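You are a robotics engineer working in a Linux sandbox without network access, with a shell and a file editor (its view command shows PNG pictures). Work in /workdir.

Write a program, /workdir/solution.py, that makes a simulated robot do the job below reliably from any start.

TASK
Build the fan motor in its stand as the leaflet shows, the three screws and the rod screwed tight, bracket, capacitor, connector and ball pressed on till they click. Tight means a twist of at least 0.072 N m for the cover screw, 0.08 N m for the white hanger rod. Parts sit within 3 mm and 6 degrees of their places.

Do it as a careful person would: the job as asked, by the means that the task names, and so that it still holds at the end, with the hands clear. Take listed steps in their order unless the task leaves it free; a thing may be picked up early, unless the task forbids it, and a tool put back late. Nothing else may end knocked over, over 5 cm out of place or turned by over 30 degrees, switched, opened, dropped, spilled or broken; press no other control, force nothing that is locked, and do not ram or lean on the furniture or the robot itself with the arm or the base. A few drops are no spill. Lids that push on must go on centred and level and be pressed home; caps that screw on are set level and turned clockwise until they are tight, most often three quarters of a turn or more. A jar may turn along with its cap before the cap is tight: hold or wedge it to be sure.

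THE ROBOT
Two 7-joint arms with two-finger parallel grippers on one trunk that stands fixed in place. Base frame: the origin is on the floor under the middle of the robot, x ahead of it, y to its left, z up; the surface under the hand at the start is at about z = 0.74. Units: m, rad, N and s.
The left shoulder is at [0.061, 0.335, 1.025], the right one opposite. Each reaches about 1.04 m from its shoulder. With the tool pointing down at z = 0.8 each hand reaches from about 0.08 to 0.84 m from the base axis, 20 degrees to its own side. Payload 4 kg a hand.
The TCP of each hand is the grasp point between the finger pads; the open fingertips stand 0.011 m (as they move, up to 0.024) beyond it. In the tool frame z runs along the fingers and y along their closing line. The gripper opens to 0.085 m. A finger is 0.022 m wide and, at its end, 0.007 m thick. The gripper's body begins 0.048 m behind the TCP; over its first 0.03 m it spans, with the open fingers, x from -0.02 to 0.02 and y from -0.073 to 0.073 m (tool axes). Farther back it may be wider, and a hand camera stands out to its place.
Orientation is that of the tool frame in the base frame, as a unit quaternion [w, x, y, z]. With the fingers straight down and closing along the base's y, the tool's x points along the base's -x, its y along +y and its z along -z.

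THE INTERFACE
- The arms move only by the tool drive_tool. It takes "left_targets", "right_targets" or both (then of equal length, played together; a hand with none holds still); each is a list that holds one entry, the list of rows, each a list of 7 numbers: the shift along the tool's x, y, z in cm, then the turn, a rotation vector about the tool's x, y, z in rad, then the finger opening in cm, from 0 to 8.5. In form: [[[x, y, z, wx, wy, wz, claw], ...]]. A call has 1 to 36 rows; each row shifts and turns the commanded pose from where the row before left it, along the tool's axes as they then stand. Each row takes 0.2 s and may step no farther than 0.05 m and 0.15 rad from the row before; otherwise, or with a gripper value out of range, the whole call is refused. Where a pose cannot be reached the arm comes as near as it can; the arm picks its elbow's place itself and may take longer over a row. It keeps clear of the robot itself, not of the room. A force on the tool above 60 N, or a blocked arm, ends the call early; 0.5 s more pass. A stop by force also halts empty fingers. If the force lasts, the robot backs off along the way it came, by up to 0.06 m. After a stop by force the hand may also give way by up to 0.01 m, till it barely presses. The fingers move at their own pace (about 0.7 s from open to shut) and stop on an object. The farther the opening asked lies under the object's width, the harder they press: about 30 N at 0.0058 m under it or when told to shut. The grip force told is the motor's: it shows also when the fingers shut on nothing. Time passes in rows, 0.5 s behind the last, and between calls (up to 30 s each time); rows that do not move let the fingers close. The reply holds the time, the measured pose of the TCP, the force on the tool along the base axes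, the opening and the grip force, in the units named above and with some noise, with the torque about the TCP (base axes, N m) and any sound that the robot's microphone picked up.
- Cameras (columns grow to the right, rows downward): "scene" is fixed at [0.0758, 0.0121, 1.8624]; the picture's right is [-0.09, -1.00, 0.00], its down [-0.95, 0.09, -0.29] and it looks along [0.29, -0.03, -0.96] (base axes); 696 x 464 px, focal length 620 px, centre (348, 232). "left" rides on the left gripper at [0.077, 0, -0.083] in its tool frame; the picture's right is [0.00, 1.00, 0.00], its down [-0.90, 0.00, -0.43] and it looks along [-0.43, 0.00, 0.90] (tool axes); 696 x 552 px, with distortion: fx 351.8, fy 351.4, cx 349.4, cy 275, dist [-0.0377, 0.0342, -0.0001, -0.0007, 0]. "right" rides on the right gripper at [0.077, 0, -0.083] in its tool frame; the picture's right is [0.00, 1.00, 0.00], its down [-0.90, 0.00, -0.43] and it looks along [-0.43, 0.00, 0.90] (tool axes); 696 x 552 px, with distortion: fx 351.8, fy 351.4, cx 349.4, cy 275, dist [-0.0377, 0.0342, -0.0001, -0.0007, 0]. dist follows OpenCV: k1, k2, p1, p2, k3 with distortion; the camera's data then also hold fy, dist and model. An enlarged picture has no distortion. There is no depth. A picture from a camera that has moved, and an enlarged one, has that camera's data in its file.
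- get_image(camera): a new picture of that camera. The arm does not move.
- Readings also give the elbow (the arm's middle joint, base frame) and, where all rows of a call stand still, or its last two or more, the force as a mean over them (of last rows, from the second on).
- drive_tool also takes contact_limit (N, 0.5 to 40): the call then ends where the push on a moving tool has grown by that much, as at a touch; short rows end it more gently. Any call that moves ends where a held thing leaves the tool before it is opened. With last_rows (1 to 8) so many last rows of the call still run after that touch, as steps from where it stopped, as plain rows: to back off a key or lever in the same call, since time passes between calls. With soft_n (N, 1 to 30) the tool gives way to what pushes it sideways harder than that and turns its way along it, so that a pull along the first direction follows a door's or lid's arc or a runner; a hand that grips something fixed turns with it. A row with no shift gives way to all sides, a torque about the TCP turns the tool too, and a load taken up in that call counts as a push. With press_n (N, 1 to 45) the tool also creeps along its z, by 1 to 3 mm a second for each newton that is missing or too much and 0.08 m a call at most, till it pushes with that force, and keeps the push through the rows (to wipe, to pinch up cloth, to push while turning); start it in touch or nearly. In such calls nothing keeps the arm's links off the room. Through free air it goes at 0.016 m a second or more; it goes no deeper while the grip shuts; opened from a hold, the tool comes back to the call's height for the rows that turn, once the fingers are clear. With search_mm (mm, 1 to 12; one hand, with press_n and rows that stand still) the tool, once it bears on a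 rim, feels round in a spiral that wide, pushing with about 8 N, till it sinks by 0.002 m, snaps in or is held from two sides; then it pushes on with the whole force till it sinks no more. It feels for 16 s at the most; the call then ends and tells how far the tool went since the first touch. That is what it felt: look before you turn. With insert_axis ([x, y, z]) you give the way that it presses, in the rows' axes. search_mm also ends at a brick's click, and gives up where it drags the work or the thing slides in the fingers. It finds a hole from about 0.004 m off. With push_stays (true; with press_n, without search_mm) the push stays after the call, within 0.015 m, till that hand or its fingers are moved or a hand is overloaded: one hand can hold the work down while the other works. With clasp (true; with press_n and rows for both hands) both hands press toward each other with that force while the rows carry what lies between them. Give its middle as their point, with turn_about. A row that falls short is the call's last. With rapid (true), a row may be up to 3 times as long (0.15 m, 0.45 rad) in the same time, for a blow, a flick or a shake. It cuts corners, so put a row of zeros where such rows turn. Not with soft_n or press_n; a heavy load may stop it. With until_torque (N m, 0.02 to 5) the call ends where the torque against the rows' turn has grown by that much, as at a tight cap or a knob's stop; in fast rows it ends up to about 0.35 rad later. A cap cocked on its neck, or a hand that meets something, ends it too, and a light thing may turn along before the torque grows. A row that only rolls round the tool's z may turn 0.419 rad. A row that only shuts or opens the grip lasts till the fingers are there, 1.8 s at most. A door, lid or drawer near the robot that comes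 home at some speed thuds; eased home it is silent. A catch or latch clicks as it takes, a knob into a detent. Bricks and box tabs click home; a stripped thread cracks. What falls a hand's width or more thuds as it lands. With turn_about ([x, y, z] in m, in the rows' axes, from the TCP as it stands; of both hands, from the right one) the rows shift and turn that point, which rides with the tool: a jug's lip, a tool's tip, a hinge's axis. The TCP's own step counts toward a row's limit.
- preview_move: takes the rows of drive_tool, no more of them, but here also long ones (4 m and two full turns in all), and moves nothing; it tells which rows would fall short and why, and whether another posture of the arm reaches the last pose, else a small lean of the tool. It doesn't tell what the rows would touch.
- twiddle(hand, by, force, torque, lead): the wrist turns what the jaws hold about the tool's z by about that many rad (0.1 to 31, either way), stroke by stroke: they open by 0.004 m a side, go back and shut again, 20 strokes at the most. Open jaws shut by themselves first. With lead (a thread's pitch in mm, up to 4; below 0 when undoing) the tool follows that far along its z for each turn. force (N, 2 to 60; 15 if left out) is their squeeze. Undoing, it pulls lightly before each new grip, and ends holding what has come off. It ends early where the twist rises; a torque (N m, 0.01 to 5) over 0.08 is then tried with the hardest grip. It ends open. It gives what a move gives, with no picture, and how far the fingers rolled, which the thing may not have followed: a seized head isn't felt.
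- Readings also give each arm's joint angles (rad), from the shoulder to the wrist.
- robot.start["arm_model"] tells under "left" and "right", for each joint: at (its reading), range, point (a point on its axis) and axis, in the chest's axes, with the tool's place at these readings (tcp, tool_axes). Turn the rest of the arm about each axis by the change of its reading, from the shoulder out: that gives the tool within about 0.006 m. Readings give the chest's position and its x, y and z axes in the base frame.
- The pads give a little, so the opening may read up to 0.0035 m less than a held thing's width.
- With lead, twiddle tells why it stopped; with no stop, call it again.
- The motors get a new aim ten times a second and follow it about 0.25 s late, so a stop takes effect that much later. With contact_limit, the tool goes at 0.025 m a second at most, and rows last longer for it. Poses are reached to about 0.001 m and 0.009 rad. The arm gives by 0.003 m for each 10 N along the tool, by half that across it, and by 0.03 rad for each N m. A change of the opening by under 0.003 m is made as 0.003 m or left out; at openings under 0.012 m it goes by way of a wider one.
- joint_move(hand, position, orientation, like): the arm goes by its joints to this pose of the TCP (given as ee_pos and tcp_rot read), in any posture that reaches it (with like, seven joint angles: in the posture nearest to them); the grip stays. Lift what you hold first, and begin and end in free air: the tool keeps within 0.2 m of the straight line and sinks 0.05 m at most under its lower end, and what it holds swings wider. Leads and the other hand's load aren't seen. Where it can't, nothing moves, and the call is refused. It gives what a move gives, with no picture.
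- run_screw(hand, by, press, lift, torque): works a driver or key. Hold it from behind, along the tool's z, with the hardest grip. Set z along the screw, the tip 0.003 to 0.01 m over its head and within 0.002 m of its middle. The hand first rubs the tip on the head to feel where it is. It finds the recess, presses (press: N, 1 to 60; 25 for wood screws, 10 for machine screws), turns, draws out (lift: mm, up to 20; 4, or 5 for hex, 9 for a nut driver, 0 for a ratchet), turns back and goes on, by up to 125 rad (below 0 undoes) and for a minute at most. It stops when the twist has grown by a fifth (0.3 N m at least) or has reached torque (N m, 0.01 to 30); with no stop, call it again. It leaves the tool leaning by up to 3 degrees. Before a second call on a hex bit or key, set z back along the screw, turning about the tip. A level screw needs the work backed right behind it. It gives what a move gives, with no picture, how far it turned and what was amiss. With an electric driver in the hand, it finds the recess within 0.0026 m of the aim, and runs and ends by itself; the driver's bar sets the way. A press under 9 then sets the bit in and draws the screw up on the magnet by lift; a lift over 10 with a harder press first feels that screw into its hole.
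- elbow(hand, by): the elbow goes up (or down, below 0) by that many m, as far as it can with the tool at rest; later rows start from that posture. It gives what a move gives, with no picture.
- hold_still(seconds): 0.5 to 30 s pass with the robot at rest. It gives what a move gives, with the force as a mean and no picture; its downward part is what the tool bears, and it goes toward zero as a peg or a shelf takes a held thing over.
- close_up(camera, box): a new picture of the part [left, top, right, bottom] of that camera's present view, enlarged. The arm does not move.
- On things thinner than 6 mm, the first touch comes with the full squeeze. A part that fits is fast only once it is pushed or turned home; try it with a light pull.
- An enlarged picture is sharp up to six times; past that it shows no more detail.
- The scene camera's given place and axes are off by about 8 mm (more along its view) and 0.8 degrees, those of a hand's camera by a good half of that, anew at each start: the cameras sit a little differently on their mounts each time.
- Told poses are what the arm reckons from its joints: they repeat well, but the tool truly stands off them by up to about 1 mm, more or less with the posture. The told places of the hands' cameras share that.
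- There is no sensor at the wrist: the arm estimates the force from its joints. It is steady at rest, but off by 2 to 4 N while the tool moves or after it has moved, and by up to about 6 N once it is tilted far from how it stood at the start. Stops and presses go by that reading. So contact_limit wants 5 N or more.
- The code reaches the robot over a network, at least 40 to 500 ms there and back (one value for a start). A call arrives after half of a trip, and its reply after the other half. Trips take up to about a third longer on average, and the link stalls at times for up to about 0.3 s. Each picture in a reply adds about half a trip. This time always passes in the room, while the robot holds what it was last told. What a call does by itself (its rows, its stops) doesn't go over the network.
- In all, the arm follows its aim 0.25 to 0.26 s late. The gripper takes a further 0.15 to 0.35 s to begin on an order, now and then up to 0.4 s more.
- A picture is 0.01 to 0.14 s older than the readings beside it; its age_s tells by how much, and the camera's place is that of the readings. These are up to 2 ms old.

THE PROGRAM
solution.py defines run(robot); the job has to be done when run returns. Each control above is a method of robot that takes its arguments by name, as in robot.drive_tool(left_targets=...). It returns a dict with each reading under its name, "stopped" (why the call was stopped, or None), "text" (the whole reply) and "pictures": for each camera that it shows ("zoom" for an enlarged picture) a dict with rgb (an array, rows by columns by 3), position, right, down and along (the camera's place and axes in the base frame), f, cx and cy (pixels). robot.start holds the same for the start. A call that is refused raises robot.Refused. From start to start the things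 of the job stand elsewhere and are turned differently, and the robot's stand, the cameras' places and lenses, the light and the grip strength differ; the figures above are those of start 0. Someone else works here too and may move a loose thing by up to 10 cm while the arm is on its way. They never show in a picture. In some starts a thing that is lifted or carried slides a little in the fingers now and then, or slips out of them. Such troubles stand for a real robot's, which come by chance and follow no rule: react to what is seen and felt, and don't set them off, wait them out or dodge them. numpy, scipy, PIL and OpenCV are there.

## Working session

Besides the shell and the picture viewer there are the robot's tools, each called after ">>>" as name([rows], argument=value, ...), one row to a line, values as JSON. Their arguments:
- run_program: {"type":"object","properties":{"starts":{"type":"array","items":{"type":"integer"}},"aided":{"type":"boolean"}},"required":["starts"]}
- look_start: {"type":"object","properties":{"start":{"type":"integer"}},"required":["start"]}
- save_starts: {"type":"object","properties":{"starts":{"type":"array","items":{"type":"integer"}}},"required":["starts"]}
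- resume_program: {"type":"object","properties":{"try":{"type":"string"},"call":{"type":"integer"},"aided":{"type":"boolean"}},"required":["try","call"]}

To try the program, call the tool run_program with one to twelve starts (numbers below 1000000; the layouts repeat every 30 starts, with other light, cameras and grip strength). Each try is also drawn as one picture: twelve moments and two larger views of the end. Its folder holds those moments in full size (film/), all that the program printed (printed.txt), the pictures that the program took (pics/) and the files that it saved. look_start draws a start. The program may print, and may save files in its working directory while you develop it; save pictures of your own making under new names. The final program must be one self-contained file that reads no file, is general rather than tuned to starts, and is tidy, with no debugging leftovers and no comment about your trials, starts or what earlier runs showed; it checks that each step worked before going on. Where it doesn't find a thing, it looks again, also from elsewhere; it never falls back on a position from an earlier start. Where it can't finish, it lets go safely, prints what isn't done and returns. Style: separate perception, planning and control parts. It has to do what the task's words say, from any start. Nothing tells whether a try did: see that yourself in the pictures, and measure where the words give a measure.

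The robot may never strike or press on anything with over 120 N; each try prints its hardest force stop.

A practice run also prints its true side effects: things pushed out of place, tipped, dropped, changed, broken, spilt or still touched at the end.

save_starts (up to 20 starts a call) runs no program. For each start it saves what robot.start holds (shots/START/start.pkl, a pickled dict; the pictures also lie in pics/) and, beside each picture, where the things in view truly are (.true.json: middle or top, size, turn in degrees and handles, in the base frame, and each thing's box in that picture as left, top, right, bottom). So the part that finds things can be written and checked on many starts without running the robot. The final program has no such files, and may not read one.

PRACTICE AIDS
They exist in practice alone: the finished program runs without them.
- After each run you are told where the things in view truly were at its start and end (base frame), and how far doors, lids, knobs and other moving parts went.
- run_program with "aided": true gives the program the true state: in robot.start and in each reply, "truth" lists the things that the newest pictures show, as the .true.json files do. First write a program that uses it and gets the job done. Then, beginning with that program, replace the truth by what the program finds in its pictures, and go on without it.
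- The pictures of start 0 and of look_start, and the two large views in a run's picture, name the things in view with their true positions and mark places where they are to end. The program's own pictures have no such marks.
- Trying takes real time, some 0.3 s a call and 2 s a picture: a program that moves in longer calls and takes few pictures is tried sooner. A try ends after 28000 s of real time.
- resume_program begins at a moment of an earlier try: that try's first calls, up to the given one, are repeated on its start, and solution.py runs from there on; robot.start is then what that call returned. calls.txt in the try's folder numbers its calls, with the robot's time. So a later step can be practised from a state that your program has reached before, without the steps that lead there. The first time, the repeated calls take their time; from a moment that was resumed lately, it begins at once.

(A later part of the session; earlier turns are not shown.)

```bash
cd /workdir; sed -n 1,360p src/g_job.py
```

```text
# ======================================================================================
# Control: the job
# ======================================================================================

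OVERTRAVEL = 8 * MM     # the arm gives, so it has to aim this far past a thing to feel it
MISSING = -3 * MM       # fingertips that get this far below a seated part's top have found no part
CALIBRATION_VIEWS = ((0, 0.28, 10), (0, 0.23, 32), (-1.2, 0.2, 12), (1.2, 0.2, 12),     # roll, distance, slant
                     (-0.7, 0.23, 26), (0.7, 0.23, 26), (0, 0.19, 14))
SEARCH = [0, 0] + [0.6 * MM * heading(k * np.pi / 2) for k in (0, 2, 1, 3)] + [1.3 * MM * heading(k + 0.5) for k in range(6)]


class Job:
    """Builds the motor."""

    def __init__(self, robot):
        self.link, self.scene = Link(robot), Scene()
        self.hands = Hand(self.link, 'left'), Hand(self.link, 'right')
        self.post_hands(0.0, 0.36)
        self.steps, self.done = leaflet_steps(), []
        self.lost, self.mistaken = [], []       # parts that have gone astray; sightings that were not borne out
        self.setbacks = 0

    def whim(self, hand, tool):
        """A cost by chance for each way to hold a hand. It changes and grows with the setbacks in a step."""
        leanings = np.random.default_rng([self.setbacks, hand.side + 1]).uniform(-1, 1, (3, 3))
        return 0.25 * self.setbacks * (1 + np.sin(2 * np.sum(leanings * tool.R) + 3 * leanings[0, 0]))

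    # ---- Getting about ----

    def other(self, hand):
        return self.hands[hand is self.hands[0]]

    def post_hands(self, middle, aside):
        """Gives the hands their places to wait, that far to both sides of a y."""
        for hand in self.hands:
            place = np.array([0.33, middle + aside * hand.side, 1.06])
            hand.home = pointing_down(place, hand.arm.azimuth(place))
            self.other(hand).arm.neighbour = hand.arm.bones(hand.arm.posture(hand.home))

    def by_nearness(self):
        return sorted(self.hands, key=lambda hand: length(hand.aim.p - self.scene.motor.p))

    def obstacles(self, hand):
        other = self.other(hand)
        return [*self.scene.things, other.body, *([other.carried] if other.load else [])]

    def travel(self, hand, goal, rest=0):
        for pose in route(hand.arm, hand.aim, goal, hand.outline, self.obstacles(hand), self.scene.bench + BOARD_HEIGHT)[:-1]:
            hand.move(pose, tolerance=20 * MM)
        hand.move(goal, rest=rest)

    def park(self, hand):
        """Sends a hand to its place; if no straight way leads there, up and then by the joints."""
        try:
            if length(hand.aim.p - hand.home.p) > 0.01:
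                self.travel(hand, hand.home)
        except Failure:
            hand.move(hand.arm.drawn_in(hand.aim.shifted(Z * max(1.1 - hand.aim.p[2], 0))), tolerance=0.04)
            hand.swing_to(hand.home)

    def look(self, hand, point, radius=0.06, distance=0.19, slant=12, bearing=None):
        self.park(self.other(hand))
        bearing = hand.arm.azimuth(point) if bearing is None else bearing
        self.travel(hand, plan_look(hand.arm, hand.outline, self.obstacles(hand), point, distance, slant * DEG, bearing), 2)
        return hand.picture(point, radius)

    def look_twice(self, hand, thing):
        """Two close views of a thing, at different slants."""
        size = thing.shape.size
        hand.spread()
        views = [self.look(hand, thing.middle, max(0.06, 1.2 * size), 0.17 + 1.3 * size, slant) for slant in (12, 32)]
        for view in views:
            view.explain(self.scene.near(thing.middle, 0.1, but=thing))
        return views

    # ---- Finding things ----

    def set_up(self):
        for hand in self.hands[::-1]:
            if self.scene.motor is None:
                hand.swing_to(hand.home)
        self.find_motor(self.hands[0])
        for hand in self.hands:
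            self.calibrate(hand)
        self.scene.fixtures = [Thing(LEAFLET, self.scene.motor @ LEAFLET_PLACE)]
        self.note(self.survey([step.shape for step in self.steps] + [STRIP, DRIVER]))

    def find_motor(self, hand):
        for x, y in (0.44, 0.1), (0.36, 0.1), (0.4, -0.1), (0.44, 0.3):
            spot = np.array([x, y, 1.12])
            self.travel(hand, leaning(pointing_down(spot, 0), np.pi, 0.3, spot), 2)
            stand = find_stand(hand.picture(np.array([x + 0.06, y - 0.02, BENCH_TOP]), 0.22), BENCH_TOP)
            if stand:
                return self.note_motor(upright([*stand.p[:2], BENCH_TOP + RIM_HEIGHT], stand.yaw))
        raise Failure('the stand is not to be seen')

    def note_motor(self, pose):
        self.scene.motor, self.scene.built['lower cover'] = pose, Thing(LOWER_COVER, pose)
        for hand in self.hands:
            hand.arm.wall = pose.p[1] - WALL_DISTANCE
        self.post_hands(pose.p[1], 0.51)

    def calibrate(self, hand):
        """Finds how the hand's camera sits, from four views of the stand that agree and a touch on its plate."""
        motor, sights = self.scene.motor, []
        for roll, distance, slant in CALIBRATION_VIEWS:
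            with contextlib.suppress(Failure):
                view = self.look(hand, motor.p, 0.1, distance, slant, hand.arm.azimuth(motor.p) + roll)
                stand = find_stand(view, self.scene.bench, (motor.p, 25 * MM))
                sights += [(view, stand)] if stand else []
            best = min(itertools.combinations(sights, 4), key=lambda some: calibrate(some)[2], default=sights)
            if len(best) == 4 and calibrate(best)[2] < 0.7 * MM:
                break
        if len(best) < 3:
            raise Failure(f'the {hand.name} camera does not make out the stand')
        plate = calibrate(best)[1] @ np.array([-0.09, 0, PLATE_HEIGHT - RIM_HEIGHT])
        hand.camera_error, seen, _ = calibrate(best, self.feel_height(hand, plate) + RIM_HEIGHT - PLATE_HEIGHT)
        hand.white = white_of(*best[0])
        if hand is self.hands[0]:
            self.note_motor(seen)
        else:
            hand.bias, hand.aim = hand.bias + motor.p - seen.p, hand.aim.shifted(motor.p - seen.p)

    def feel_height(self, hand, point):
        hand.set_claw(0)
        over = pointing_down(point + Z * 0.075, hand.arm.azimuth(point))
        self.travel(hand, over)
        hand.move(over.shifted(-Z * 0.035))
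        self.sink(hand, over.shifted(-Z * 0.07))
        height = hand.pose.p[2] - finger_length(0) + 0.3 * MM
        hand.move(over)
        hand.set_claw(0.06)
        return height

    def sink(self, hand, goal):
        """Goes down gently to the goal, or till the tool bears on something. Gives the way that was left."""
        for _ in range(4):
            before = hand.aim.p[2]
            touched = hand.feel(goal)
            self.check_load(hand)
            if not touched or before - hand.aim.p[2] < 1.2 * MM or hand.aim.p[2] - goal.p[2] < MM:
                break
        return hand.pose.p[2] - goal.p[2]

    def overview(self, hand, point, distance=0.345):
        """A view from high up, in a list; or an empty list where the hand cannot get to."""
        hand.spread()
        with contextlib.suppress(Failure):
            return [self.look(hand, np.r_[point[:2], self.scene.bench + BOARD_HEIGHT], 0.39 * distance, distance, 10)]
        return []

    def hand_for(self, point):
        return self.hands[int(point[1] < self.scene.motor.p[1])]

    def survey(self, shapes, xs=(-0.1, 0.11), ys=(0.19, 0.39)):
        """Looks over the bench on both sides of the stand for things of these shapes."""
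        views = [view for hand in self.hands[::-1] for row, y in enumerate(ys) for x in (xs[::-1] if row % 2 else xs)
                 for view in self.overview(hand, self.scene.motor.p + [x, y * hand.side, 0])]
        return self.recognise(views, shapes)

    def recognise(self, views, shapes):
        mistaken = [thing for thing in self.mistaken if thing.shape in shapes]
        return recognise(views, shapes, self.scene.motor, self.scene.things + mistaken)

    def note(self, things):
        for thing in things:
            (self.scene.fixtures if thing.shape in (STRIP, DRIVER) else self.scene.loose).append(thing)

    def search(self, shape, point=None):
        """Looks for a thing that is missing: first near the point where it was, then everywhere."""
        def nearby():
            hand = self.hand_for(point)
            return self.recognise(self.overview(hand, point, 0.36) + self.overview(hand, point, 0.23), [shape])

        def on_stand():
            hand, motor = self.by_nearness()[0], self.scene.motor
            hand.spread()
            views = [self.look(hand, motor.p, 0.11, 0.29, 16, hand.arm.azimuth(motor.p) + roll) for roll in (-1.3, 1.3)]
            return find_on_stand(views, shape, motor, self.scene.things + self.mistaken)

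        everywhere = functools.partial(self.survey, [shape])
        closely = functools.partial(self.survey, [shape], (-0.19, 0, 0.18), (0.07, 0.27, 0.47))
        if point is None:
            looks = closely, on_stand, everywhere
        elif self.scene.over_stand(point):
            looks = on_stand, nearby, everywhere, closely
        else:
            looks = nearby, everywhere, on_stand, closely
        for look in looks:
            found = look()
            if found:
                return self.note(found)
        self.mistaken.clear()

    def examine(self, hand, thing):
        """Measures a loose thing from close by. Gives it anew, with the ground that it rests on."""
        views, shape, bench = self.look_twice(hand, thing), thing.shape, self.scene.bench
        self.scene.loose.remove(thing)
        if self.scene.over_stand(thing.middle):
            seen, least, ground = perched(shape, thing.pose, views), FAIR_QUALITY, Level(bench + PLATE_HEIGHT)
        else:
            seen = measure(thing, views, bench, self.scene.things)
            least, ground = LEAST_QUALITY, seen and Ground(views[0], seen.middle, bench)
        if seen is None or seen.quality < least:
            self.search(shape, thing.middle)
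            self.mistaken.append(thing)
            raise Failure(f'the {shape.name} was not where it had been seen')
        seen = right_way_up(seen, views[0])
        self.scene.loose.append(seen)
        return seen, ground

    # ---- Taking things ----

    def fetch(self, step):
        """Gets the step's part into a hand that can put it in. Gives that hand."""
        for turn_ in range(4):
            thing = self.choose_part(step.shape)
            hand = self.hand_for(thing.middle)
            thing, ground = self.examine(hand, thing)
            awkward = thing.stance != UPRIGHT and turn_ == 0 and self.setbacks % 3 == 2
            grasp, purpose = self.choose_grasp(self.hands, thing, ground, step, awkward)
            if grasp.hand is not hand:
                hand = grasp.hand
                thing, ground = self.examine(hand, thing)
                grasp, purpose = self.choose_grasp([hand], thing, ground, step, awkward)
            self.pick(grasp, thing)
            if purpose == 'work':
                return hand
            if purpose == 'pass':
                return self.pass_over(hand, step)
            self.lay_down(hand, step, purpose == 'right')
        raise Failure(f'the {step.shape.name} offers no hold')

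    def choose_part(self, shape):
        """The loose part of that shape that is easiest to take."""
        if not any(thing.shape is shape for thing in self.scene.loose):
            strips = (thing.middle for thing in self.scene.fixtures if thing.shape is STRIP and shape is SCREW)
            self.search(shape, next(strips, None))
        things = [thing for thing in self.scene.loose if thing.shape is shape]
        if not things:
            raise Failure(f'no {shape.name} is to be found')
        things.sort(key=lambda thing: thing.pose.tilt - 20 * room(thing.skin, self.scene.near(thing.middle, 0.05, but=thing)))
        return things[self.setbacks // 3 % len(things)]

    def useful_grasp(self, hands, thing, ground, step):
        """A grasp with which to put the thing in, to pass it to the other hand or to right it; with that purpose."""
        def working(grasp):
            cost, tool = self.setting(grasp.hand, step, grasp.tool.inv() @ thing.pose, grasp.width, step.entry)
            return cost if tool else None

        def passing(grasp):
            grips = taking_grips(thing.shape, thing.pose.inv() @ grasp.tool, grasp.width)
            return next((cost for cost, _, _ in grips), None)

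        if thing.stance == UPRIGHT:
            purpose, sequel = 'work', working
        elif thing.stance == FALLEN and thing.shape is not SCREW:
            purpose, sequel = 'right', functools.partial(cost_of_righting, thing=thing)
        elif thing.shape is SCREW and overhangs(thing, ground):
            return None
        else:
            purpose, sequel = 'pass', passing
            _, grip, width = min(tool_poses(WORKING_HOLDS[thing.shape], Pose()), key=lambda option: option[0])
            hands = [hand for hand in hands if self.setting(self.other(hand), step, grip.inv(), width, step.entry)[1]]
        holds = USEFUL_HOLDS[thing.stance][thing.shape]
        grasp = plan_grasp(hands, thing, holds, self.scene, ground, sequel, self.whim)
        return grasp and (grasp, purpose)

    def choose_grasp(self, hands, thing, ground, step, awkward):
        """A useful grasp; or, if there is none or the thing has proved to lie awkwardly, one with which to shift it."""
        choice = not awkward and self.useful_grasp(hands, thing, ground, step)
        if choice:
            return choice
        holds = SHIFTING_HOLDS.get((thing.shape, thing.stance), []) + USEFUL_HOLDS[thing.stance][thing.shape]
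        grasp = plan_grasp(hands, thing, holds, self.scene, ground, lambda _: 0, self.whim)
        if grasp:
            return grasp, 'shift'
        raise Failure(f'there is no room for the fingers at the {thing.shape.name}')

    def pick(self, grasp, thing):
        hand, tool, width, opening = grasp
        over = above(tool, thing)
        hand.set_claw(opening)
        self.travel(hand, over, 2)
        view = hand.picture(thing.middle, max(0.05, 1.2 * thing.shape.size))
        view.explain(self.scene.near(thing.middle, 0.1, but=thing))
        seen = fit(thing.shape, thing.pose, [view], 1.5 * MM, LEVEL)
        if view.edge_score(thing.shape, seen)[0] < 0.15 or length(seen.p - thing.pose.p) > 3 * MM:
            raise Failure(f'the {thing.shape.name} has moved')
        to_the_floor = tool.p[2] - finger_length(width) - thing.skin[:, 2].min() < 1.2 * MM
        beyond = 3 * MM * to_the_floor
        if self.sink(hand, tool.shifted(-Z * beyond)) > beyond + 2.5 * MM:
            hand.move(over)
            raise Failure(f'the fingers met something at the {thing.shape.name}')
        hand.set_claw(0)
        if not hand.holds(width):
            hand.set_claw(opening)
            hand.move(over)
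            raise Failure(f'the fingers missed the {thing.shape.name}')
        slip = (hand.pose.inv() @ tool.p) * [1, 0, not to_the_floor]
        hand.load = Load(thing.shape, (tool.inv() @ thing.pose).shifted(slip), width, thing.footing.inv() @ thing.pose)
        self.scene.loose.remove(thing)
        hand.move(over, 15 * MM)
        self.check_load(hand)

    def check_load(self, hand):
        if hand.load and not hand.holds(hand.load.width):
            raise Failure(f'the {hand.load.shape.name} has slipped from the fingers')

    def regard(self, hand):
        """Finds how the held part sits in the fingers, with the other hand's camera looking on from the side.
        Gives the view of the holding hand."""
        part, watcher, views = hand.carried, self.other(hand), []
        radius = max(0.045, 1.15 * part.shape.size)
        watcher.spread()
        with contextlib.suppress(Failure):
            beside = plan_side_look(watcher.arm, watcher.outline, self.obstacles(watcher), part, hand.body, hand.arm)
            self.travel(watcher, beside, 2)
            views.append(watcher.picture(part.middle, radius, [hand.body]))
        self.park(watcher)
        views.insert(0, hand.picture(part.pose.p, radius))
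        self.check_load(hand)
        hand.load = hand.load._replace(pose=hand.pose.inv() @ held_pose(hand.carried, hand.pose, views))
        return views[0]

    def pass_over(self, giver, step):
        """Hands a part that is held by its foot to the other hand, which takes it by its top."""
        taker, shape = self.other(giver), step.shape
        meeting = plan_meeting(giver, taker, self.scene,
                               lambda grip, width: self.setting(taker, step, grip.inv(), width, step.entry)[1], self.whim)
        if not meeting:
            raise Failure(f'the hands cannot meet to pass the {shape.name}')
        showing, grip, width = meeting
        self.travel(giver, showing, 2)
        taker.spread()
        views = []
        for pose in backed_off(giver.carried.pose @ grip):
            (taker.move if views else functools.partial(self.travel, taker))(pose, rest=2)
            views.append(taker.picture(giver.carried.middle, 0.055, [giver.body]))
        seen = spot(shape, giver.carried.pose, views, 4.5 * MM, swings(giver.pose.R[:, 1]))
        self.check_load(giver)
        if seen.quality < LEAST_QUALITY:
            raise Failure(f'the {taker.name} camera does not make out the {shape.name}')
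        taking = seen.pose @ grip
        taker.set_claw(width + 9 * MM)
        taker.move(taking @ Pose(-Z * 0.015))
        taker.feel(taking)
        slip = (taker.pose.inv() @ taking.p) * [1, 0, 1]
        taker.set_claw(0)
        if not taker.holds(width) or slip[2] > 2.5 * MM:
            taker.set_claw(width + 9 * MM)
            taker.back_off(0.05)
            raise Failure(f'the {taker.name} hand missed the {shape.name}')
        giver.set_claw(giver.load.width + 8 * MM)
        giver.load, taker.load = None, Load(shape, grip.inv().shifted(slip), width, Pose())
        giver.back_off(0.05)
        self.park(giver)
        return taker
```

```bash
cd /workdir; sed -n 360,700p src/g_job.py
```

```text
        return taker

    def lay_down(self, hand, step, righted=False):
        """Puts the held part down, upright or as it lay, where it can be taken up again in a better way."""
        self.park(self.other(hand))
        resting = Pose() if righted else hand.load.resting
        boards = Level(self.scene.bench + BOARD_HEIGHT)
        tool = plan_laying(hand, resting, self.scene, lambda thing: self.useful_grasp(self.hands, thing, boards, step))
        self.travel(hand, tool.shifted(Z * 0.03))
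        self.sink(hand, tool.shifted(-Z * 12 * MM))
        self.scene.loose.append(hand.carried)
        self.let_go(hand)

    def let_go(self, hand):
        thing, width = hand.carried, hand.load.width
        hand.load = None
        hand.set_claw(width + 8 * MM)
        hand.move(above(hand.aim, thing), 15 * MM)

    # ---- Putting things in ----

    def setting(self, hand, step, carried, width, slack, now=None):
        return plan_setting(hand.arm, carried, width + 8 * MM, seat_of(step, self.scene), self.scene.things,
                            rise_of(step), slack * MM, step.shape.turns, now)

    def aligned(self, hand, step, now):
        """The tool pose with the held part on its seat."""
        for slack in step.entry, step.drop:
            tool = self.setting(hand, step, hand.load.pose, hand.load.width, slack, now)[1]
            if tool:
                return tool
        raise Failure(f'the {step.name} cannot be put in as it is held')

    def put_in(self, hand, step):
        """Lowers the held part onto its seat; where it does not enter, looks again and tries beside.
        Gives how far above its seat it has stopped."""
        rise, tool = rise_of(step), None
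        for offset in SEARCH:
            tool = self.aligned(hand, step, tool)
            if length(tool.shifted(Z * rise).p - hand.aim.p) > 2 * MM:
                self.travel(hand, tool.shifted(Z * rise), 2)
            view = self.regard(hand)
            view.hands = [*view.hands, hand.carried]
            self.remeasure(step.mate, [view], np.array([*step.offset[:2], step.mouth]) * MM, 0.6 * step.shape.size + 6 * MM)
            tool = self.aligned(hand, step, tool)
            hand.move(tool.shifted(offset + Z * (depth_of(step) + 8 * MM)))
            height = self.lower(hand, step, tool.shifted(offset - Z * OVERTRAVEL))
            if height < step.drop * MM:
                return height
            hand.move(hand.aim.shifted(Z * (rise - height)), rest=2)
        raise Failure(f'the {step.name} does not go in')

    def lower(self, hand, step, goal):
        """Lowers the held part, and wriggles it where it has entered but sticks. The collar may have to draw
        the shaft to the middle of the upper cover. Gives the height above the seat."""
        self.sink(hand, goal)
        for stir in 1.5 * MM, 2.5 * MM:
            height = self.height_over_seat(hand, step)
            if step.entry * MM < height < depth_of(step) - 3 * MM:
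                centre = self.scene.built['upper cover'] if step.shape is COLLAR and height < 6 * MM else hand.carried
                hand.push(8, stir, (centre.pose.p - hand.carried.pose.p) * [1, 1, 0])
                self.check_load(hand)
        return self.height_over_seat(hand, step)

    def height_over_seat(self, hand, step):
        return hand.carried.pose.p[2] - seat_of(step, self.scene).p[2]

    def remeasure(self, name, views, mouth=None, radius=0.0, sweep=6 * DEG):
        """Fits a part of the motor anew, and last by its edges round the mouth that another part is to enter."""
        thing = self.scene.built[name]
        for view in views:
            view.explain(self.scene.near(thing.middle, 0.1, but=thing))
        if thing.shape in (UPPER_COVER, BRACKET):
            pose = fit(thing.shape, turned_round(thing, views, sweep), views, MM, BUILT_IN)
        else:
            pose = fit(thing.shape, thing.pose, views, 1.5 * MM, BUILT_IN)
        if radius:
            pose = fit(thing.shape.detail(mouth, radius), pose, views, 0.8 * MM, (0.3 * MM, 0.3 * MM) + BUILT_IN[2:5] + (1e-4,))
        self.scene.built[name] = Thing(thing.shape, pose)

    def press(self, hand, forces):
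        """Pushes down, harder and harder, till something snaps or slides."""
        start = hand.pose.p[2]
        for force in forces:
            if not self.link.snapped and start - hand.pose.p[2] < 5 * MM:
                hand.push(force)

    def gauge(self, step, then=None, within=np.inf):
        """Feels with the fingertips how far a part stands above its seat; if asked, after doing something to it,
        provided it is there and within that height."""
        hand, tool, opening, rise = plan_push(self.by_nearness(), step, self.scene)
        self.park(self.other(hand))
        hand.set_claw(opening)
        self.travel(hand, tool.shifted(Z * rise))
        height = self.sink(hand, tool.shifted(-Z * OVERTRAVEL)) - OVERTRAVEL
        if then and MISSING < height < within:
            then(hand)
            hand.move(hand.aim.shifted(Z * 3 * MM))
            height = self.sink(hand, tool.shifted(-Z * OVERTRAVEL)) - OVERTRAVEL
        hand.move(tool.shifted(Z * rise))
        return height

    def inspect(self, step):
        """Makes sure that a part is on its seat: by sight, and by touch where a doubt remains."""
        sure = self.scene.built[step.name].quality > 0
        views = self.look_twice(self.by_nearness()[0], self.scene.built[step.name])
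        self.remeasure(step.name, views, sweep=60 * DEG)
        seated = looks_seated(self.scene.built[step.name], views)
        if step.shape in PUSHES and not (sure and seated):
            height = self.gauge(step, lambda hand: hand.push(10, MM))
            if abs(height) > 2.2 * MM:
                self.unbuild(step, height)
        elif not seated:
            self.unbuild(step, 0.0)

    def square_cover(self, step):
        """Where the upper cover sits turned, pinches one of its ears together with the ear beneath it."""
        for allowed in 0.4 * DEG, DEG, 1.3 * DEG:
            self.inspect(step)
            twist = abs(wrap(self.scene.built[step.name].pose.yaw - self.scene.built[step.mate].pose.yaw, EAR_ANGLES[1]))
            if twist < allowed:
                return
            if twist > 14 * DEG:
                break
            hand, tool = plan_squaring(self.by_nearness(), self.scene.built[step.mate].pose)
            self.park(self.other(hand))
            opening = EAR_WIDTH + 2 * twist * EAR_RADIUS + 14 * MM
            hand.set_claw(opening)
            self.travel(hand, tool.shifted(Z * 0.035))
            if self.sink(hand, tool) < 1.5 * MM:
                hand.set_claw(0)
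                hand.set_claw(opening)
            hand.move(tool.shifted(Z * 0.035))
        self.unbuild(step, 0.0)

    def unbuild(self, step, height):
        """Takes note that a part is not on its seat after all, but at that height or missing."""
        thing = Thing(step.shape, self.scene.built.pop(step.name).pose.shifted(Z * height))
        (self.scene.loose if height > MISSING else self.lost).append(thing)
        raise Failure(f'the {step.name} is not on its seat')

    def snap_home(self, step):
        if not self.link.snapped:
            height = self.gauge(step, lambda hand: self.press(hand, (22, 32, 42)), step.entry * MM)
            if not (self.link.snapped or MISSING < height < MM):
                self.unbuild(step, height)

    # ---- Screwing ----

    def tighten_screw(self, step):
        """Turns a screw till the pads slip round its head, which takes more twist than is asked for."""
        screw, height = self.scene.built[step.name].pose, self.gauge(step)
        if not MISSING < height < step.entry * MM:
            self.unbuild(step, height)
        hand, offset, first, middle, last = plan_screw_strokes(self.by_nearness(), screw, self.scene.motor)
        self.park(self.other(hand))
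        hand.set_claw(16 * MM)
        look = functools.partial(self.look, hand, screw.p + Z * 0.02, 0.03, 0.16, 8, middle)
        for turns in [max(height + MM, 0) / SCREW_PITCH + 0.2] + [0.9] * 5:
            self.wind_screw(hand, functools.partial(screw_tool, screw, offset), first, last, turns)
            before = look()
            before.explain([self.scene.built[step.mate]])
            screw = screw_head(screw, before)
            held = self.nip_screw(hand, functools.partial(screw_tool, screw, 0.6 * offset), middle)
            if held and likeness(screw, before, look()) > 0.9 and self.gauge(step) < 1.2 * MM:
                return
            hand.set_claw(16 * MM)
        height = self.gauge(step)
        if not MISSING < height < 3 * MM:
            self.unbuild(step, height)
        raise Failure(f'the {step.name} does not come tight')

    def wind_screw(self, hand, tool_at, first, last, turns):
        """Runs a screw down in long strokes, till the turns are made or the head slips from the pads."""
        forth = [tool_at(bearing, 0.3 * MM) for bearing in np.linspace(first, last, 11)]
        back = [tool_at(bearing, 3 * MM) for bearing in np.linspace(last, first, 9)]
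        self.travel(hand, tool_at(first, 0.02))
        self.sink(hand, back[-1])
        for stroke in range(int(turns * 2 * np.pi / (first - last)) + 1):
            if hand.play([*back[:9 * (stroke > 0)], forth[0], 0.0, *forth[1:], 16 * MM], rapid=True):
                hand.set_claw(16 * MM)
                break
            hand.raise_elbow()
        hand.move(hand.aim.shifted(Z * 0.015))

    def nip_screw(self, hand, tool_at, middle):
        """An eighth of a turn with a deep grip. Tells whether the pads kept hold of the head."""
        stroke = [tool_at(middle + angle, -0.5 * MM) for angle in np.linspace(0.4, -0.4, 9)]
        self.travel(hand, stroke[0].shifted(Z * 0.015))
        self.sink(hand, stroke[0])
        hand.play([0.0, *stroke[1:]])
        held = hand.opening > 7.8 * MM
        hand.set_claw(16 * MM)
        hand.move(hand.aim.shifted(Z * 0.015))
        return held

    def tighten_rod(self, step):
        rod, bracket = (self.scene.built[name].pose for name in (step.name, 'bracket'))
        tight = False
        for _ in range(4):
            height = self.gauge(step)
            if not MISSING < height < step.entry * MM:
                self.unbuild(step, height)
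            if tight and height < 1.5 * MM:
                return
            turner, turning, holder, holding = plan_rod_turning(self.hands, rod, upright(bracket.p, self.scene.motor.yaw),
                                                                self.scene.things)
            self.park(turner)
            holder.set_claw(56 * MM)
            self.travel(holder, holding @ Pose(-Z * 0.05))
            holder.feel(holding, 10)
            holder.set_claw(0)
            tight = self.turn_rod(turner, turning, height)
            self.park(turner)
            holder.set_claw(56 * MM)
            holder.move(holding @ Pose(-Z * 0.05))
        raise Failure('the rod does not come tight')

    def turn_rod(self, hand, turning, height):
        """Runs the rod nearly down in long strokes, and then turns it till the twist rises. Tells whether it did."""
        rolls = [turning @ upright((0, 0, 0), roll) for roll in np.linspace(-2.5, 2.5, 13)]
        advance = ROD_PITCH * 5 / (2 * np.pi)
        hand.set_claw(32 * MM)
        self.travel(hand, rolls[0].shifted(Z * 0.05))
        self.sink(hand, rolls[0])
        strokes = int((height - 0.6 * MM) / advance)
        for stroke in range(strokes):
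            forth = [pose.shifted(-Z * advance * (stroke + k / 12)) for k, pose in enumerate(rolls)]
            back = [pose.shifted(-Z * advance * (stroke + 1)) for pose in rolls[::-1]]
            if hand.play([0.0, *forth[1:], 32 * MM, *back[1:7 if stroke == strokes - 1 else 13]], rapid=True):
                break
        tight = any(hand.twiddle(6.0, 0.15, ROD_PITCH) for _ in range(3))
        hand.set_claw(32 * MM)
        hand.move(hand.aim.shifted(Z * 0.06))
        return tight

    # ---- The steps ----

    def place(self, step):
        hand = self.fetch(step)
        self.link.snapped = False
        height = self.put_in(hand, step)
        if step.finish == 'snap':
            self.press(hand, (20, 30))
        self.scene.built[step.name] = Thing(step.shape, seat_of(step, self.scene), float(height < step.entry * MM))
        self.let_go(hand)

    def recover(self, step):
        """Gets both hands free after something has failed, and finds what has been lost. A part that has
        slipped right over its seat may have fallen into place."""
        if any(hand.load for hand in self.hands):
            self.link.act('hold_still', seconds=1.5)
        for hand in self.hands:
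            dropped = hand.load and not hand.holds(hand.load.width) and hand.carried
            if dropped:
                hand.load, seat = None, seat_of(step, self.scene)
                if length((dropped.pose.p - seat.p)[:2]) < 5 * MM:
                    self.scene.built[step.name] = Thing(step.shape, seat, 0)
                else:
                    self.lost.append(dropped)
            if not hand.load and hand.opening > hand.claw + 2 * MM:
                hand.set_claw(hand.opening + 8 * MM)
            if dropped:
                hand.back_off(0.04)
        for hand in self.hands:
            if hand.load:
                self.lay_down(hand, step)
        while self.lost:
            thing = self.lost.pop()
            self.search(thing.shape, thing.middle)

    def work(self, step):
        finish = {'snap': self.snap_home, 'square': self.square_cover,
                  'tighten screw': self.tighten_screw, 'tighten rod': self.tighten_rod}
        self.recover(step)
        if step.name == 'screw 1' and self.setbacks % 3 == 2:
            self.square_cover(self.done[-1])
        if step.name not in self.scene.built:
            self.place(step)
        if step.finish:
            finish[step.finish](step)
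        if step.shape not in (SCREW, UPPER_COVER):
            self.inspect(step)

    def persist(self, name, action, most):
        """Tries an action till it works out."""
        for setbacks in range(most):
            self.setbacks = setbacks
            try:
                return action()
            except (Failure, ValueError, IndexError, cv2.error) as failure:
                print(f'{name}: {failure}')
        raise Failure(f'giving up at the {name}')

    def build(self):
        self.persist('first look', self.set_up, 3)
        for step in self.steps:
            self.link.snapped = False
            self.persist(step.name, functools.partial(self.work, step), 10)
            self.done.append(step)

    def withdraw(self):
        """Sets down what is still held, and takes both hands clear."""
        for hand in self.hands:
            with contextlib.suppress(Failure):
                if hand.load:
                    self.sink(hand, hand.aim.shifted(Z * (self.scene.bench - hand.carried.skin[:, 2].min())))
                    self.let_go(hand)
            with contextlib.suppress(Failure):
                self.park(hand)


def run(robot):
    job = Job(robot)
    try:
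        job.build()
    except Failure as failure:
        print(f'{failure}; not done: {", ".join(step.name for step in job.steps if step not in job.done)}')
    job.withdraw()
```

```bash
cd /workdir; cat src/f_control.py; cat dev/harness.py; cat dev/mk.sh
```

```text
# ======================================================================================
# Control: the arms
# ======================================================================================

ARM_GIVE = 0.5 * MM     # for each newton of a steady push

# A held part: its pose in the tool frame, the width between the pads, and how it can be put down again.
Load = namedtuple('Load', 'shape pose width resting')


class Link:
    """Passes calls on to the robot and keeps its latest readings."""

    def __init__(self, robot):
        self.robot, self.readings, self.snapped = robot, robot.start, False

    def act(self, control, **arguments):
        try:
            self.readings = getattr(self.robot, control)(**arguments)
        except self.robot.Refused as refusal:
            raise Failure(f'{control} was refused: {refusal}')
        self.snapped |= any('heard' in line and ('snap' in line or 'click' in line)
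                            for line in self.readings['text'].splitlines())
        return self.readings


class Hand:
    """One arm with its gripper and camera."""

    def __init__(self, link, name):
        self.link, self.name = link, name
        self.side = 1 if name == 'left' else -1
        start = link.robot.start
        chest = Pose(start['chest position'], orthonormal(np.array(start['chest axes']).T))
        self.arm = Linkage(start['arm_model'][name], chest, self.side)
        self.home = None            # where it waits
        self.bias = np.zeros(3)     # added to told places, so that both hands agree on the motor
        self.camera_error, self.white = Pose(), np.ones(3)
        self.aim, self.claw, self.load = self.pose, self.opening, None

    def reading(self, what):
        return np.array(self.link.readings[f'{self.name}_{what}'])

    @property
    def pose(self):
        return Pose(self.reading('ee_pos') + self.bias, Rotation.from_quat(np.roll(self.reading('tcp_rot'), -1)).as_matrix())

    @property
    def opening(self):
        return float(self.reading('opening'))

    @property
    def body(self):
        return gripper(self.pose, self.opening)

    @property
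    def carried(self):
        return Thing(self.load.shape, self.pose @ self.load.pose)

    @property
    def outline(self):
        """Points on the gripper and on what it holds, in the tool frame."""
        points = gripper(Pose(), max(self.opening, self.claw)).skin[::2]
        return np.vstack([points, self.load.pose @ self.load.shape.skin[::3]]) if self.load else points

    def holds(self, width):
        return -4 * MM < self.opening - width < 2.5 * MM

    def oversees(self, point):
        return self.side * point[1] > 0 or length((point - self.arm.shoulder)[:2]) < 0.68

    def reluctance(self, point):
        """The cost of sending this hand to a point: it keeps to its own side."""
        return 4 * max(0, -self.side * point[1])

    def play(self, poses, rest=0, **options):
        """Runs through poses and openings row by row. Tells whether the robot ended that early."""
        rows, start = [], self.aim
        for goal in [*poses, *[None] * rest]:
            step = Pose()
            if isinstance(goal, Pose):
                step, self.aim = self.aim.inv() @ goal, goal
            elif goal is not None:
                self.claw = goal
            rows.append([*(step.p * 100).tolist(), *turn_vector(step.R).tolist(), min(float(self.claw), FULL_OPENING) * 100])
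        for first in range(0, len(rows), 36):
            stop = self.link.act('drive_tool', **{f'{self.name}_targets': [rows[first:first + 36]]}, **options)['stopped']
            if stop:
                course = unit(self.aim.p - start.p)
                on_line = self.aim.shifted(course * ((self.pose.p - self.aim.p) @ course))
                self.aim = on_line if "row's line" in stop else self.pose
                return True
        return False

    def move(self, goal, step=40 * MM, rest=0, tolerance=8 * MM):
        """A straight move through free air. If the hand misses its aim, it takes its bearings and goes on."""
        if self.follow(goal, step, rest, 3 * MM) or self.follow(goal, step, rest, 8 * MM):
            return
        if length(self.pose.p - goal.p) > tolerance or length(turn_vector(self.pose.R @ goal.R.T)) > 12 * tolerance:
            raise Failure(f'the {self.name} hand cannot reach {goal.p.round(3)}')

    def follow(self, goal, step, rest, tolerance):
        """Goes in legs short enough to keep the elbow up. Rows are relative, so each reading serves to correct
        the idea of where they have put the aim. Tells whether the hand kept to that aim."""
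        poses = self.arm.line(self.aim, goal, step)
        long_way = len(poses) > 5
        while poses:
            count = self.arm.leg(self.reading('joint angles'), poses) if long_way else len(poses)
            leg, poses = poses[:count], poses[count:]
            if self.play(leg, 0 if poses else rest):
                raise Failure(f'the {self.name} hand was stopped: {self.link.readings["stopped"]}')
            miss = self.aim.inv() @ self.pose
            if length(miss.p) > tolerance or length(turn_vector(miss.R)) > 0.1:
                self.aim = self.pose
                return False
            self.aim = self.aim @ Pose(0.4 * miss.p, turn(0.2 * turn_vector(miss.R)))
            if long_way:
                self.raise_elbow()
        return True

    def back_off(self, way):
        self.move(self.aim @ Pose(-Z * way))

    def raise_elbow(self):
        if self.arm.elbow_astray(self.reading('joint angles')):
            self.link.act('elbow', hand=self.name, by=0.3)

    def swing_to(self, goal):
        """A move by the joints, high above the bench, into the posture with the elbow up."""
        self.link.act('joint_move', hand=self.name, position=(goal.p - self.bias).tolist(),
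                      orientation=np.roll(Rotation.from_matrix(goal.R).as_quat(), 1).tolist(),
                      like=self.arm.posture(goal).tolist())
        self.aim = goal if length(self.pose.p - goal.p) < 3 * MM else self.pose

    def feel(self, goal, limit=7):
        """Goes towards the goal until the tool touches something. Tells whether it did."""
        return self.play(self.arm.line(self.aim, goal, 4 * MM), contact_limit=limit)

    def push(self, force, stir=0.0, aside=0 * Z):
        """Presses straight down with that force for a while, and eases off. To stir, it goes round in a
        circle of that radius, about a point that may lie aside."""
        centre = self.aim.shifted(aside)
        circle_ = [centre, *(centre.shifted(stir * heading(k * np.pi / 4)) for k in range(10)), centre]
        if not self.play(circle_ if stir else [], 3 if stir else 8, press_n=force, insert_axis=(-Z @ self.aim.R).tolist()):
            pressed = self.pose
            self.aim = pressed.shifted(-Z * force * ARM_GIVE)
            self.play([pressed], rest=1)
        self.aim = self.pose

    def twiddle(self, angle, torque, lead=0.0):
        """Turns what is between the fingers clockwise. Tells whether the twist rose to that torque."""
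        reply = self.link.act('twiddle', hand=self.name, by=angle, force=30, torque=torque, lead=lead / MM)
        self.aim, self.claw = self.pose, self.opening
        return 'torque asked' in (reply['stopped'] or '')

    def set_claw(self, opening):
        self.play([opening], rest=1)

    def spread(self):
        """Takes the fingers out of the camera's sight with the next move."""
        self.claw = max(self.claw, 0.06)

    def picture(self, point, radius, others=()):
        """An enlarged picture of what lies within the radius round the point."""
        seen = (self.pose @ CAMERA_ON_TOOL @ self.camera_error).inv() @ point
        lens = self.link.robot.start['pictures'][self.name]
        size = np.array(lens['rgb'].shape[1::-1])
        ray = seen[:2] / seen[2]
        middle = np.array([lens['cx'], lens['cy']]) + lens['f'] * ray * (1 + lens['dist'][0] * ray @ ray)
        half = size * np.clip(radius * lens['f'] * length(seen) / seen[2] ** 2 / size[1], 1 / 12, 1 / 2)
        middle = np.clip(middle, half, size - half)
        reply = self.link.robot.close_up(camera=self.name, box=np.r_[middle - half, middle + half].tolist())
        picture = dict(reply['pictures']['zoom'])
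        picture['position'] = picture['position'] + self.bias
        return View(picture, self.camera_error, self.white, [self.body, *others])


# ---------------- development harness (not part of the final program) ----------------
import pickle, time, traceback, os, glob
np.set_printoptions(precision=1, suppress=True, linewidth=200)
DEV = dict(skip=[], until=None)
#OPTIONS
class Spy:
    def __init__(s, robot): s.r = robot; s.start = robot.start; s.Refused = robot.Refused; s.truth = None; s.calls = 0; s.clock = robot.start.get('clock', 0); s.hist = []
    def __getattr__(s, n):
        def f(**k):
            s.calls += 1
            r = getattr(s.r, n)(**k)
            if r.get('truth'): s.truth = r['truth']['things'] if isinstance(r['truth'], dict) else r['truth']
            s.clock = r.get('clock', s.clock)
            if n != 'close_up': pickle.dump((s.calls, n, k, {x: y for x, y in r.items() if x.startswith(('left', 'right'))}), JOINTS); JOINTS.flush()
            extra = [l for l in r['text'].split('\n') if l.startswith('heard')]
            if r.get('stopped') and 'as much as was asked' not in r['stopped']: extra.append(r['stopped'][:170])
            if n == 'twiddle': extra += [l for l in r['text'].split('\n') if l.startswith(('fingers rolled', 'strokes', 'stopped'))]
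            if n == 'elbow': extra.append('elbow')
            if extra: log('!!', n, extra)
            return r
        return f
SPY = None; LOG = open('log.txt', 'w'); PICS = []
def log(*a):
    LOG.write('%4d %5.0f ' % (SPY.calls, SPY.clock) + ' '.join(('%.2f' % x if isinstance(x, (float, np.floating)) else str(x)) for x in a) + '\n'); LOG.flush()
class V(np.ndarray):
    def __str__(s): return '(' + ' '.join('%.1f' % x for x in np.ravel(s)) + ')'
    __format__ = lambda s, f: str(s)
def mm(p): return np.round(np.asarray(p) * 1e3, 1).view(V)
def deg(p): return 'tilt %.1f yaw %.1f' % (p.tilt / DEG, p.yaw / DEG)
REC = open('rec.pkl', 'wb'); JOINTS = open('joints.pkl', 'wb')
def overlay(tag, view, *things):
    pickle.dump(dict(tag=tag, at=SPY.calls, call=view.call, camera=(view.camera.p, view.camera.R), white=view.white, things=[(s.name, p.p, p.R) for s, p in things], blinds=[(t.shape.name, t.pose.p, t.pose.R, getattr(t.shape, 'opening', 0)) for t in view.blinds], truth=SPY.truth), REC); REC.flush()
    im = np.ascontiguousarray(view.rgb[:, :, ::-1]).astype(np.uint8)
    for (shape, pose), col in zip(things, [(0, 0, 255), (0, 255, 0), (255, 0, 0)] * 9):
        for u in view.project(view.outline(shape, pose)[0]): cv2.circle(im, (int(np.clip(u[0], -999, 2999) * 16), int(np.clip(u[1], -999, 2999) * 16)), 14, col, -1, cv2.LINE_AA, 4)
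    cv2.putText(im, '%d %s' % (SPY.calls, tag), (4, 24), 0, 0.8, (0, 255, 255), 2)
    os.makedirs('ov', exist_ok=True); PICS.append(0); cv2.imwrite('ov/%04d_%03d_%s.jpg' % (SPY.calls, len(PICS), tag.replace(' ', '_')), im)
def truth_of(thing):
    key = thing.shape.name.split()[-1]
    c = [o for o in SPY.truth or [] if key in o['name']]
    if not c: return ''
    o = min(c, key=lambda o: np.linalg.norm(np.array(o['centre']) - thing.middle))
    return 'truth d%s t%s y%s' % (mm(thing.middle - o['centre']), o['tilt'], o['yaw'])
def after(owner, name, hook):
    d = owner if isinstance(owner, dict) else None
    old = d[name] if d else getattr(owner, name)
    def new(*a, **k):
        r = old(*a, **k)
        try: hook(r, *a, **k)
        except Exception: log('hook', name, traceback.format_exc()[-300:])
        return r
    d.__setitem__(name, new) if d else setattr(owner, name, new)
G = globals(); LAST = {}
after(G, 'gripper_shape', lambda r, o: setattr(r, 'opening', o))
after(Job, 'look_twice', lambda r, *a: LAST.update(views=r))
def _cal(r, job, hand): log('calibrated', hand.name, mm(hand.camera_error.p), mm(turn_vector(hand.camera_error.R)), 'motor', mm(job.scene.motor.p), deg(job.scene.motor), 'bias', mm(hand.bias), 'miss', LAST['miss'] * 1e3, 'n', LAST['n'], 'white', hand.white * 100)
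after(G, 'calibrate', lambda r, v, *a: LAST.update(miss=r[2], n=len(v)))
after(Job, 'calibrate', _cal)
def _rec(r, views, shapes, *a):
    log('recognised', len(r), 'of', len(shapes), ' '.join('%s %.2f %d,%d;' % (t.shape.name, t.quality, *(t.middle[:2] * 1e3)) for t in r))
    if len(r) < len(shapes) or len(shapes) < 3:
        for v in views[:8]: v.explain([]); overlay('survey', v, *[(t.shape, t.pose) for t in r])
after(G, 'recognise', _rec)
def _ex(r, job, hand, thing):
    log('examined', hand.name, thing.shape.name, 'q', r[0].quality, mm(r[0].middle), deg(r[0].pose), 'moved', mm(r[0].middle - thing.middle), truth_of(r[0]))
    for v in LAST['views']: overlay('examine', v, (thing.shape, r[0].pose))
after(Job, 'examine', _ex)
def _cg(r, job, hands, thing, *a):
    g = r[0]; c = thing.footing.inv() @ g.tool
    log('grasp', r[1], g.hand.name, 'in footing', mm(c.p), 'lean %.0f' % (angle_between(c.axis, -Z) / DEG), 'tilt %.0f' % (angle_between(g.tool.axis, -Z) / DEG), 'roll %.0f' % (g.hand.arm.roll(g.tool) / DEG), 'open', mm(g.opening))
after(Job, 'choose_grasp', _cg)
def _fit(r, shape, pose, views, reach=0, leeway=None, axes=None):
    if sys._getframe(2).f_code.co_name == 'pick':
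        log('hover', mm(r.p - pose.p), 'edge', views[0].edge_score(shape, r)[0]); overlay('hover', views[0], (shape, r))
    if sys._getframe(2).f_code.co_name == 'fitted' and sys._getframe(3).f_code.co_name == 'inspect': LAST['seen'] = r
import sys
after(G, 'fit', _fit)
after(Job, 'pick', lambda r, job, g, t: log('picked', 'opening', mm(g.hand.opening), 'in hand', mm(g.hand.load.pose.p), 'grip', float(g.hand.reading('gripper_force'))))
after(Job, 'sink', lambda r, job, h, d: log('  sank', h.name, 'left', mm(r), 'at', mm(h.pose.p), 'F', h.reading('force')))
after(Hand, 'picture', lambda r, *a: setattr(r, 'call', SPY.calls))
def _mv(r, h, *a, **k):
    if DEV.get('moves'): log('    moved', h.name, mm(h.aim.p), 'res', mm(h.pose.p - h.aim.p), mm(turn_vector(h.pose.R @ h.aim.R.T)))
after(Hand, 'move', _mv); after(Hand, 'feel', _mv); after(Hand, 'swing_to', _mv)
def _hp(r, thing, tool, views):
    LAST['hviews'] = views; LAST['hedges'] = [round(float(v.edge_score(thing.shape, r)[0]), 2) for v in views]
after(G, 'held_pose', _hp)
_regard = Job.regard
def regard(job, hand):
    old = hand.load.pose; before = hand.carried; r = _regard(job, hand); new = hand.load.pose; s = LAST['spot']; V = LAST['hviews']
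    log('  regard', hand.load.shape.name, 'shift', mm(new @ hand.load.shape.middle - old @ hand.load.shape.middle), 'turn %.1f' % (turn_vector(new.R @ old.R.T)[1] / DEG), 'edges', LAST['hedges'],
        'spot', mm((s.middle - before.middle) @ hand.pose.R), (turn_vector(s.pose.R @ before.pose.R.T) @ hand.pose.R / DEG).view(globals()['V']), 'q', float(s.quality),
        'eye %s' % ('%.0f' % (wrap(bearing_of(V[1].camera.p - before.middle) - lean_and_bearing(hand.pose)[1]) / DEG) if len(V) > 1 else None), truth_of(hand.carried))
    for v in V: overlay('regard', v, (hand.load.shape, hand.carried.pose)); 
    pickle.dump(dict(tag='held', at=SPY.calls, tool=(hand.pose.p, hand.pose.R), before=(before.shape.name, before.pose.p, before.pose.R)), REC)
    return r
Job.regard = regard
_rem = Job.remeasure
def remeasure(job, name, views, *a, **k):
    old = job.scene.built[name]; _rem(job, name, views, *a, **k); new = job.scene.built[name]
    if sys._getframe(1).f_code.co_name != 'inspect': log('  remeasured', name, mm(new.pose.p - old.pose.p), deg(new.pose), 'edges', [round(float(v.edge_score(new.shape, new.pose)[0]), 2) for v in views])
    for v in views: overlay('mate ' + name, v, (new.shape, new.pose))
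Job.remeasure = remeasure
def _spot(r, shape, guess, views, *a):
    LAST['spot'] = r
    if sys._getframe(2).f_code.co_name == 'held_pose': return
    log('  spotted', mm(r.pose.p - guess.p), turn_vector(r.pose.R @ guess.R.T) / DEG, [round(float(v.edge_score(shape, r.pose)[0]), 2) for v in views], truth_of(r))
    for v in views: overlay('spot', v, (shape, r.pose))
after(G, 'spot', _spot)
after(Job, 'lower', lambda r, *a: log('  over seat', mm(r)))
after(Job, 'lay_down', lambda r, job, *a: log('laid down', mm(job.scene.loose[-1].middle), deg(job.scene.loose[-1].pose)))
after(Hand, 'follow', lambda r, h, g, *a: r or log('  MISSED aim', h.name, mm(g.p), mm(h.pose.p - g.p), h.reading('joint angles')))
after(Hand, 'push', lambda r, h, f, s=0, a=0: log('  pushed', f, mm(s), mm(a), mm(h.pose.p), 'F', h.reading('force'), h.link.snapped))
after(Job, 'gauge', lambda r, job, step, *a: log('  gauged', mm(r)))
def peek(h):
    if not DEV.get('peek'): return ''
    h.picture(h.pose @ (Z * 0.024), 0.03); c = [o for o in SPY.truth or [] if o['name'] in ('cover screw', 'white hanger rod')]
    return [(o['centre'], o['yaw']) for o in c if length(np.array(o['centre'][:2]) - h.pose.p[:2]) < 0.015]
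after(Hand, 'twiddle', lambda r, h, *a: log('  twiddled', r, a, mm(h.pose.p), 'bearing %.0f' % (lean_and_bearing(h.pose)[1] / DEG), mm(h.opening), peek(h)))
after(Job, 'nip_screw', lambda r, job, h, *a: log('  nipped', r, peek(h)))
def _lk(r, s, a, b): log('  likeness', float(r)); overlay('head', a, (SCREW, s)); overlay('head', b)
after(G, 'likeness', _lk)
after(Job, 'wind_screw', lambda r, job, h, t, f, l, turns: log('  wound', turns, 'first %.0f last %.0f' % (f / DEG, l / DEG), peek(h)))
after(Job, 'pass_over', lambda r, *a: log('passed; in hand', mm(r.load.pose.p), 'opening', mm(r.opening)))
def _ins(r, job, step):
    t = job.scene.built[step.name]; V = LAST['views']; s = fit(step.shape, t.pose, V, 2 * MM); e = lambda p: [round(float(v.edge_score(step.shape, p)[0]), 2) for v in V]
    log('inspect', step.name, 'miss', mm(t.pose.p - seat_of(step, job.scene).p), e(t.pose), 'free', mm(s.p - t.pose.p), 'tilt %.1f' % (s.tilt / DEG), e(s), 'yaw %.1f' % (t.pose.yaw / DEG), truth_of(t))
after(Job, 'inspect', _ins)
_print = print
def print(*a): log('PRINT', *a, '' if isinstance(sys.exc_info()[1], Failure) else traceback.format_exc()); _print(*a)
SHAPES = {s.name: s for s in list(G.values()) if isinstance(s, Shape)}
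def freeze(job):
    th = lambda t: (t.shape.name, t.pose.p, t.pose.R, t.quality)
    sc = job.scene
    return dict(motor=(sc.motor.p, sc.motor.R), loose=[th(t) for t in sc.loose], fixtures=[th(t) for t in sc.fixtures], built={k: th(t) for k, t in sc.built.items()},
                hands=[(h.bias, h.camera_error.p, h.camera_error.R, h.white, h.aim.p, h.aim.R, h.claw) for h in job.hands], calls=SPY.calls, start={k: (v if k != 'pictures' else {n: dict(p, rgb=p['rgb'][:, :, :1] * 0) for n, p in v.items()}) for k, v in SPY.start.items()}, readings={k: v for k, v in job.link.readings.items() if k != 'pictures'})
def thaw(job, d):
    th = lambda x: Thing(SHAPES[x[0]], Pose(x[1], x[2]), x[3]); sc = job.scene
    job.note_motor(Pose(*d['motor'])); sc.loose = [th(x) for x in d['loose']]; sc.fixtures = [th(x) for x in d['fixtures']]; sc.built = {k: th(x) for k, x in d['built'].items()}
    job.link.readings = d['readings']
    for h, x in zip(job.hands, d['hands']): h.bias = x[0]; h.camera_error = Pose(x[1], x[2]); h.white = x[3]; h.aim = Pose(x[4], x[5]); h.claw = x[6]
_work, _set_up, _run = Job.work, Job.set_up, run
STATE = None
def work(job, step):
    if STATE and step.name in STATE['built']: return
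    if DEV['until'] == step.name: raise KeyboardInterrupt
    if job.setbacks: return _work(job, step)
    pickle.dump(freeze(job), open('state_%04d.pkl' % SPY.calls, 'wb'))
    log('=====', step.name, 'cpu %.0f' % time.process_time(), time.strftime('%H:%M'))
    return _work(job, step)
def set_up(job):
    if STATE: thaw(job, STATE)
    else: _set_up(job)
Job.work, Job.set_up = work, set_up
def run(robot):
    global SPY, STATE
    SPY = Spy(robot)
    if robot.start.get('clock', 0) > 1:
        best = None
        for f in glob.glob('/workdir/runs/*_start%s/state_*.pkl' % os.getcwd().split('start')[-1].split('_')[0]):
            d = pickle.load(open(f, 'rb')); e = abs(d['readings']['clock'] - robot.start['clock']) + 1e3 * np.abs(np.array(d['readings']['left_ee_pos']) - robot.start['left_ee_pos']).max()
            if best is None or e < best[0]: best = (e, f, d)
        STATE = best[2]; SPY.start = STATE['start']; SPY.calls = STATE['calls']; log('resumed', best[:2])
    try: _run(SPY)
    except KeyboardInterrupt: pass
    except Exception: log(traceback.format_exc()); _print(traceback.format_exc()[-600:])
    log('end cpu %.0f' % time.process_time())
#!/bin/bash
# usage: mk.sh ['python options']
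cd /workdir; cat src/*.py > /tmp/sol.py; python3 - "$1" <<'P'
import sys
open('/workdir/solution.py','w').write(open('/tmp/sol.py').read()+open('/workdir/dev/harness.py').read().replace('#OPTIONS',sys.argv[1]))
P
python3 -m pyflakes solution.py 2>/dev/null | head; python3 -c "import ast;ast.parse(open('/workdir/solution.py').read())"
```

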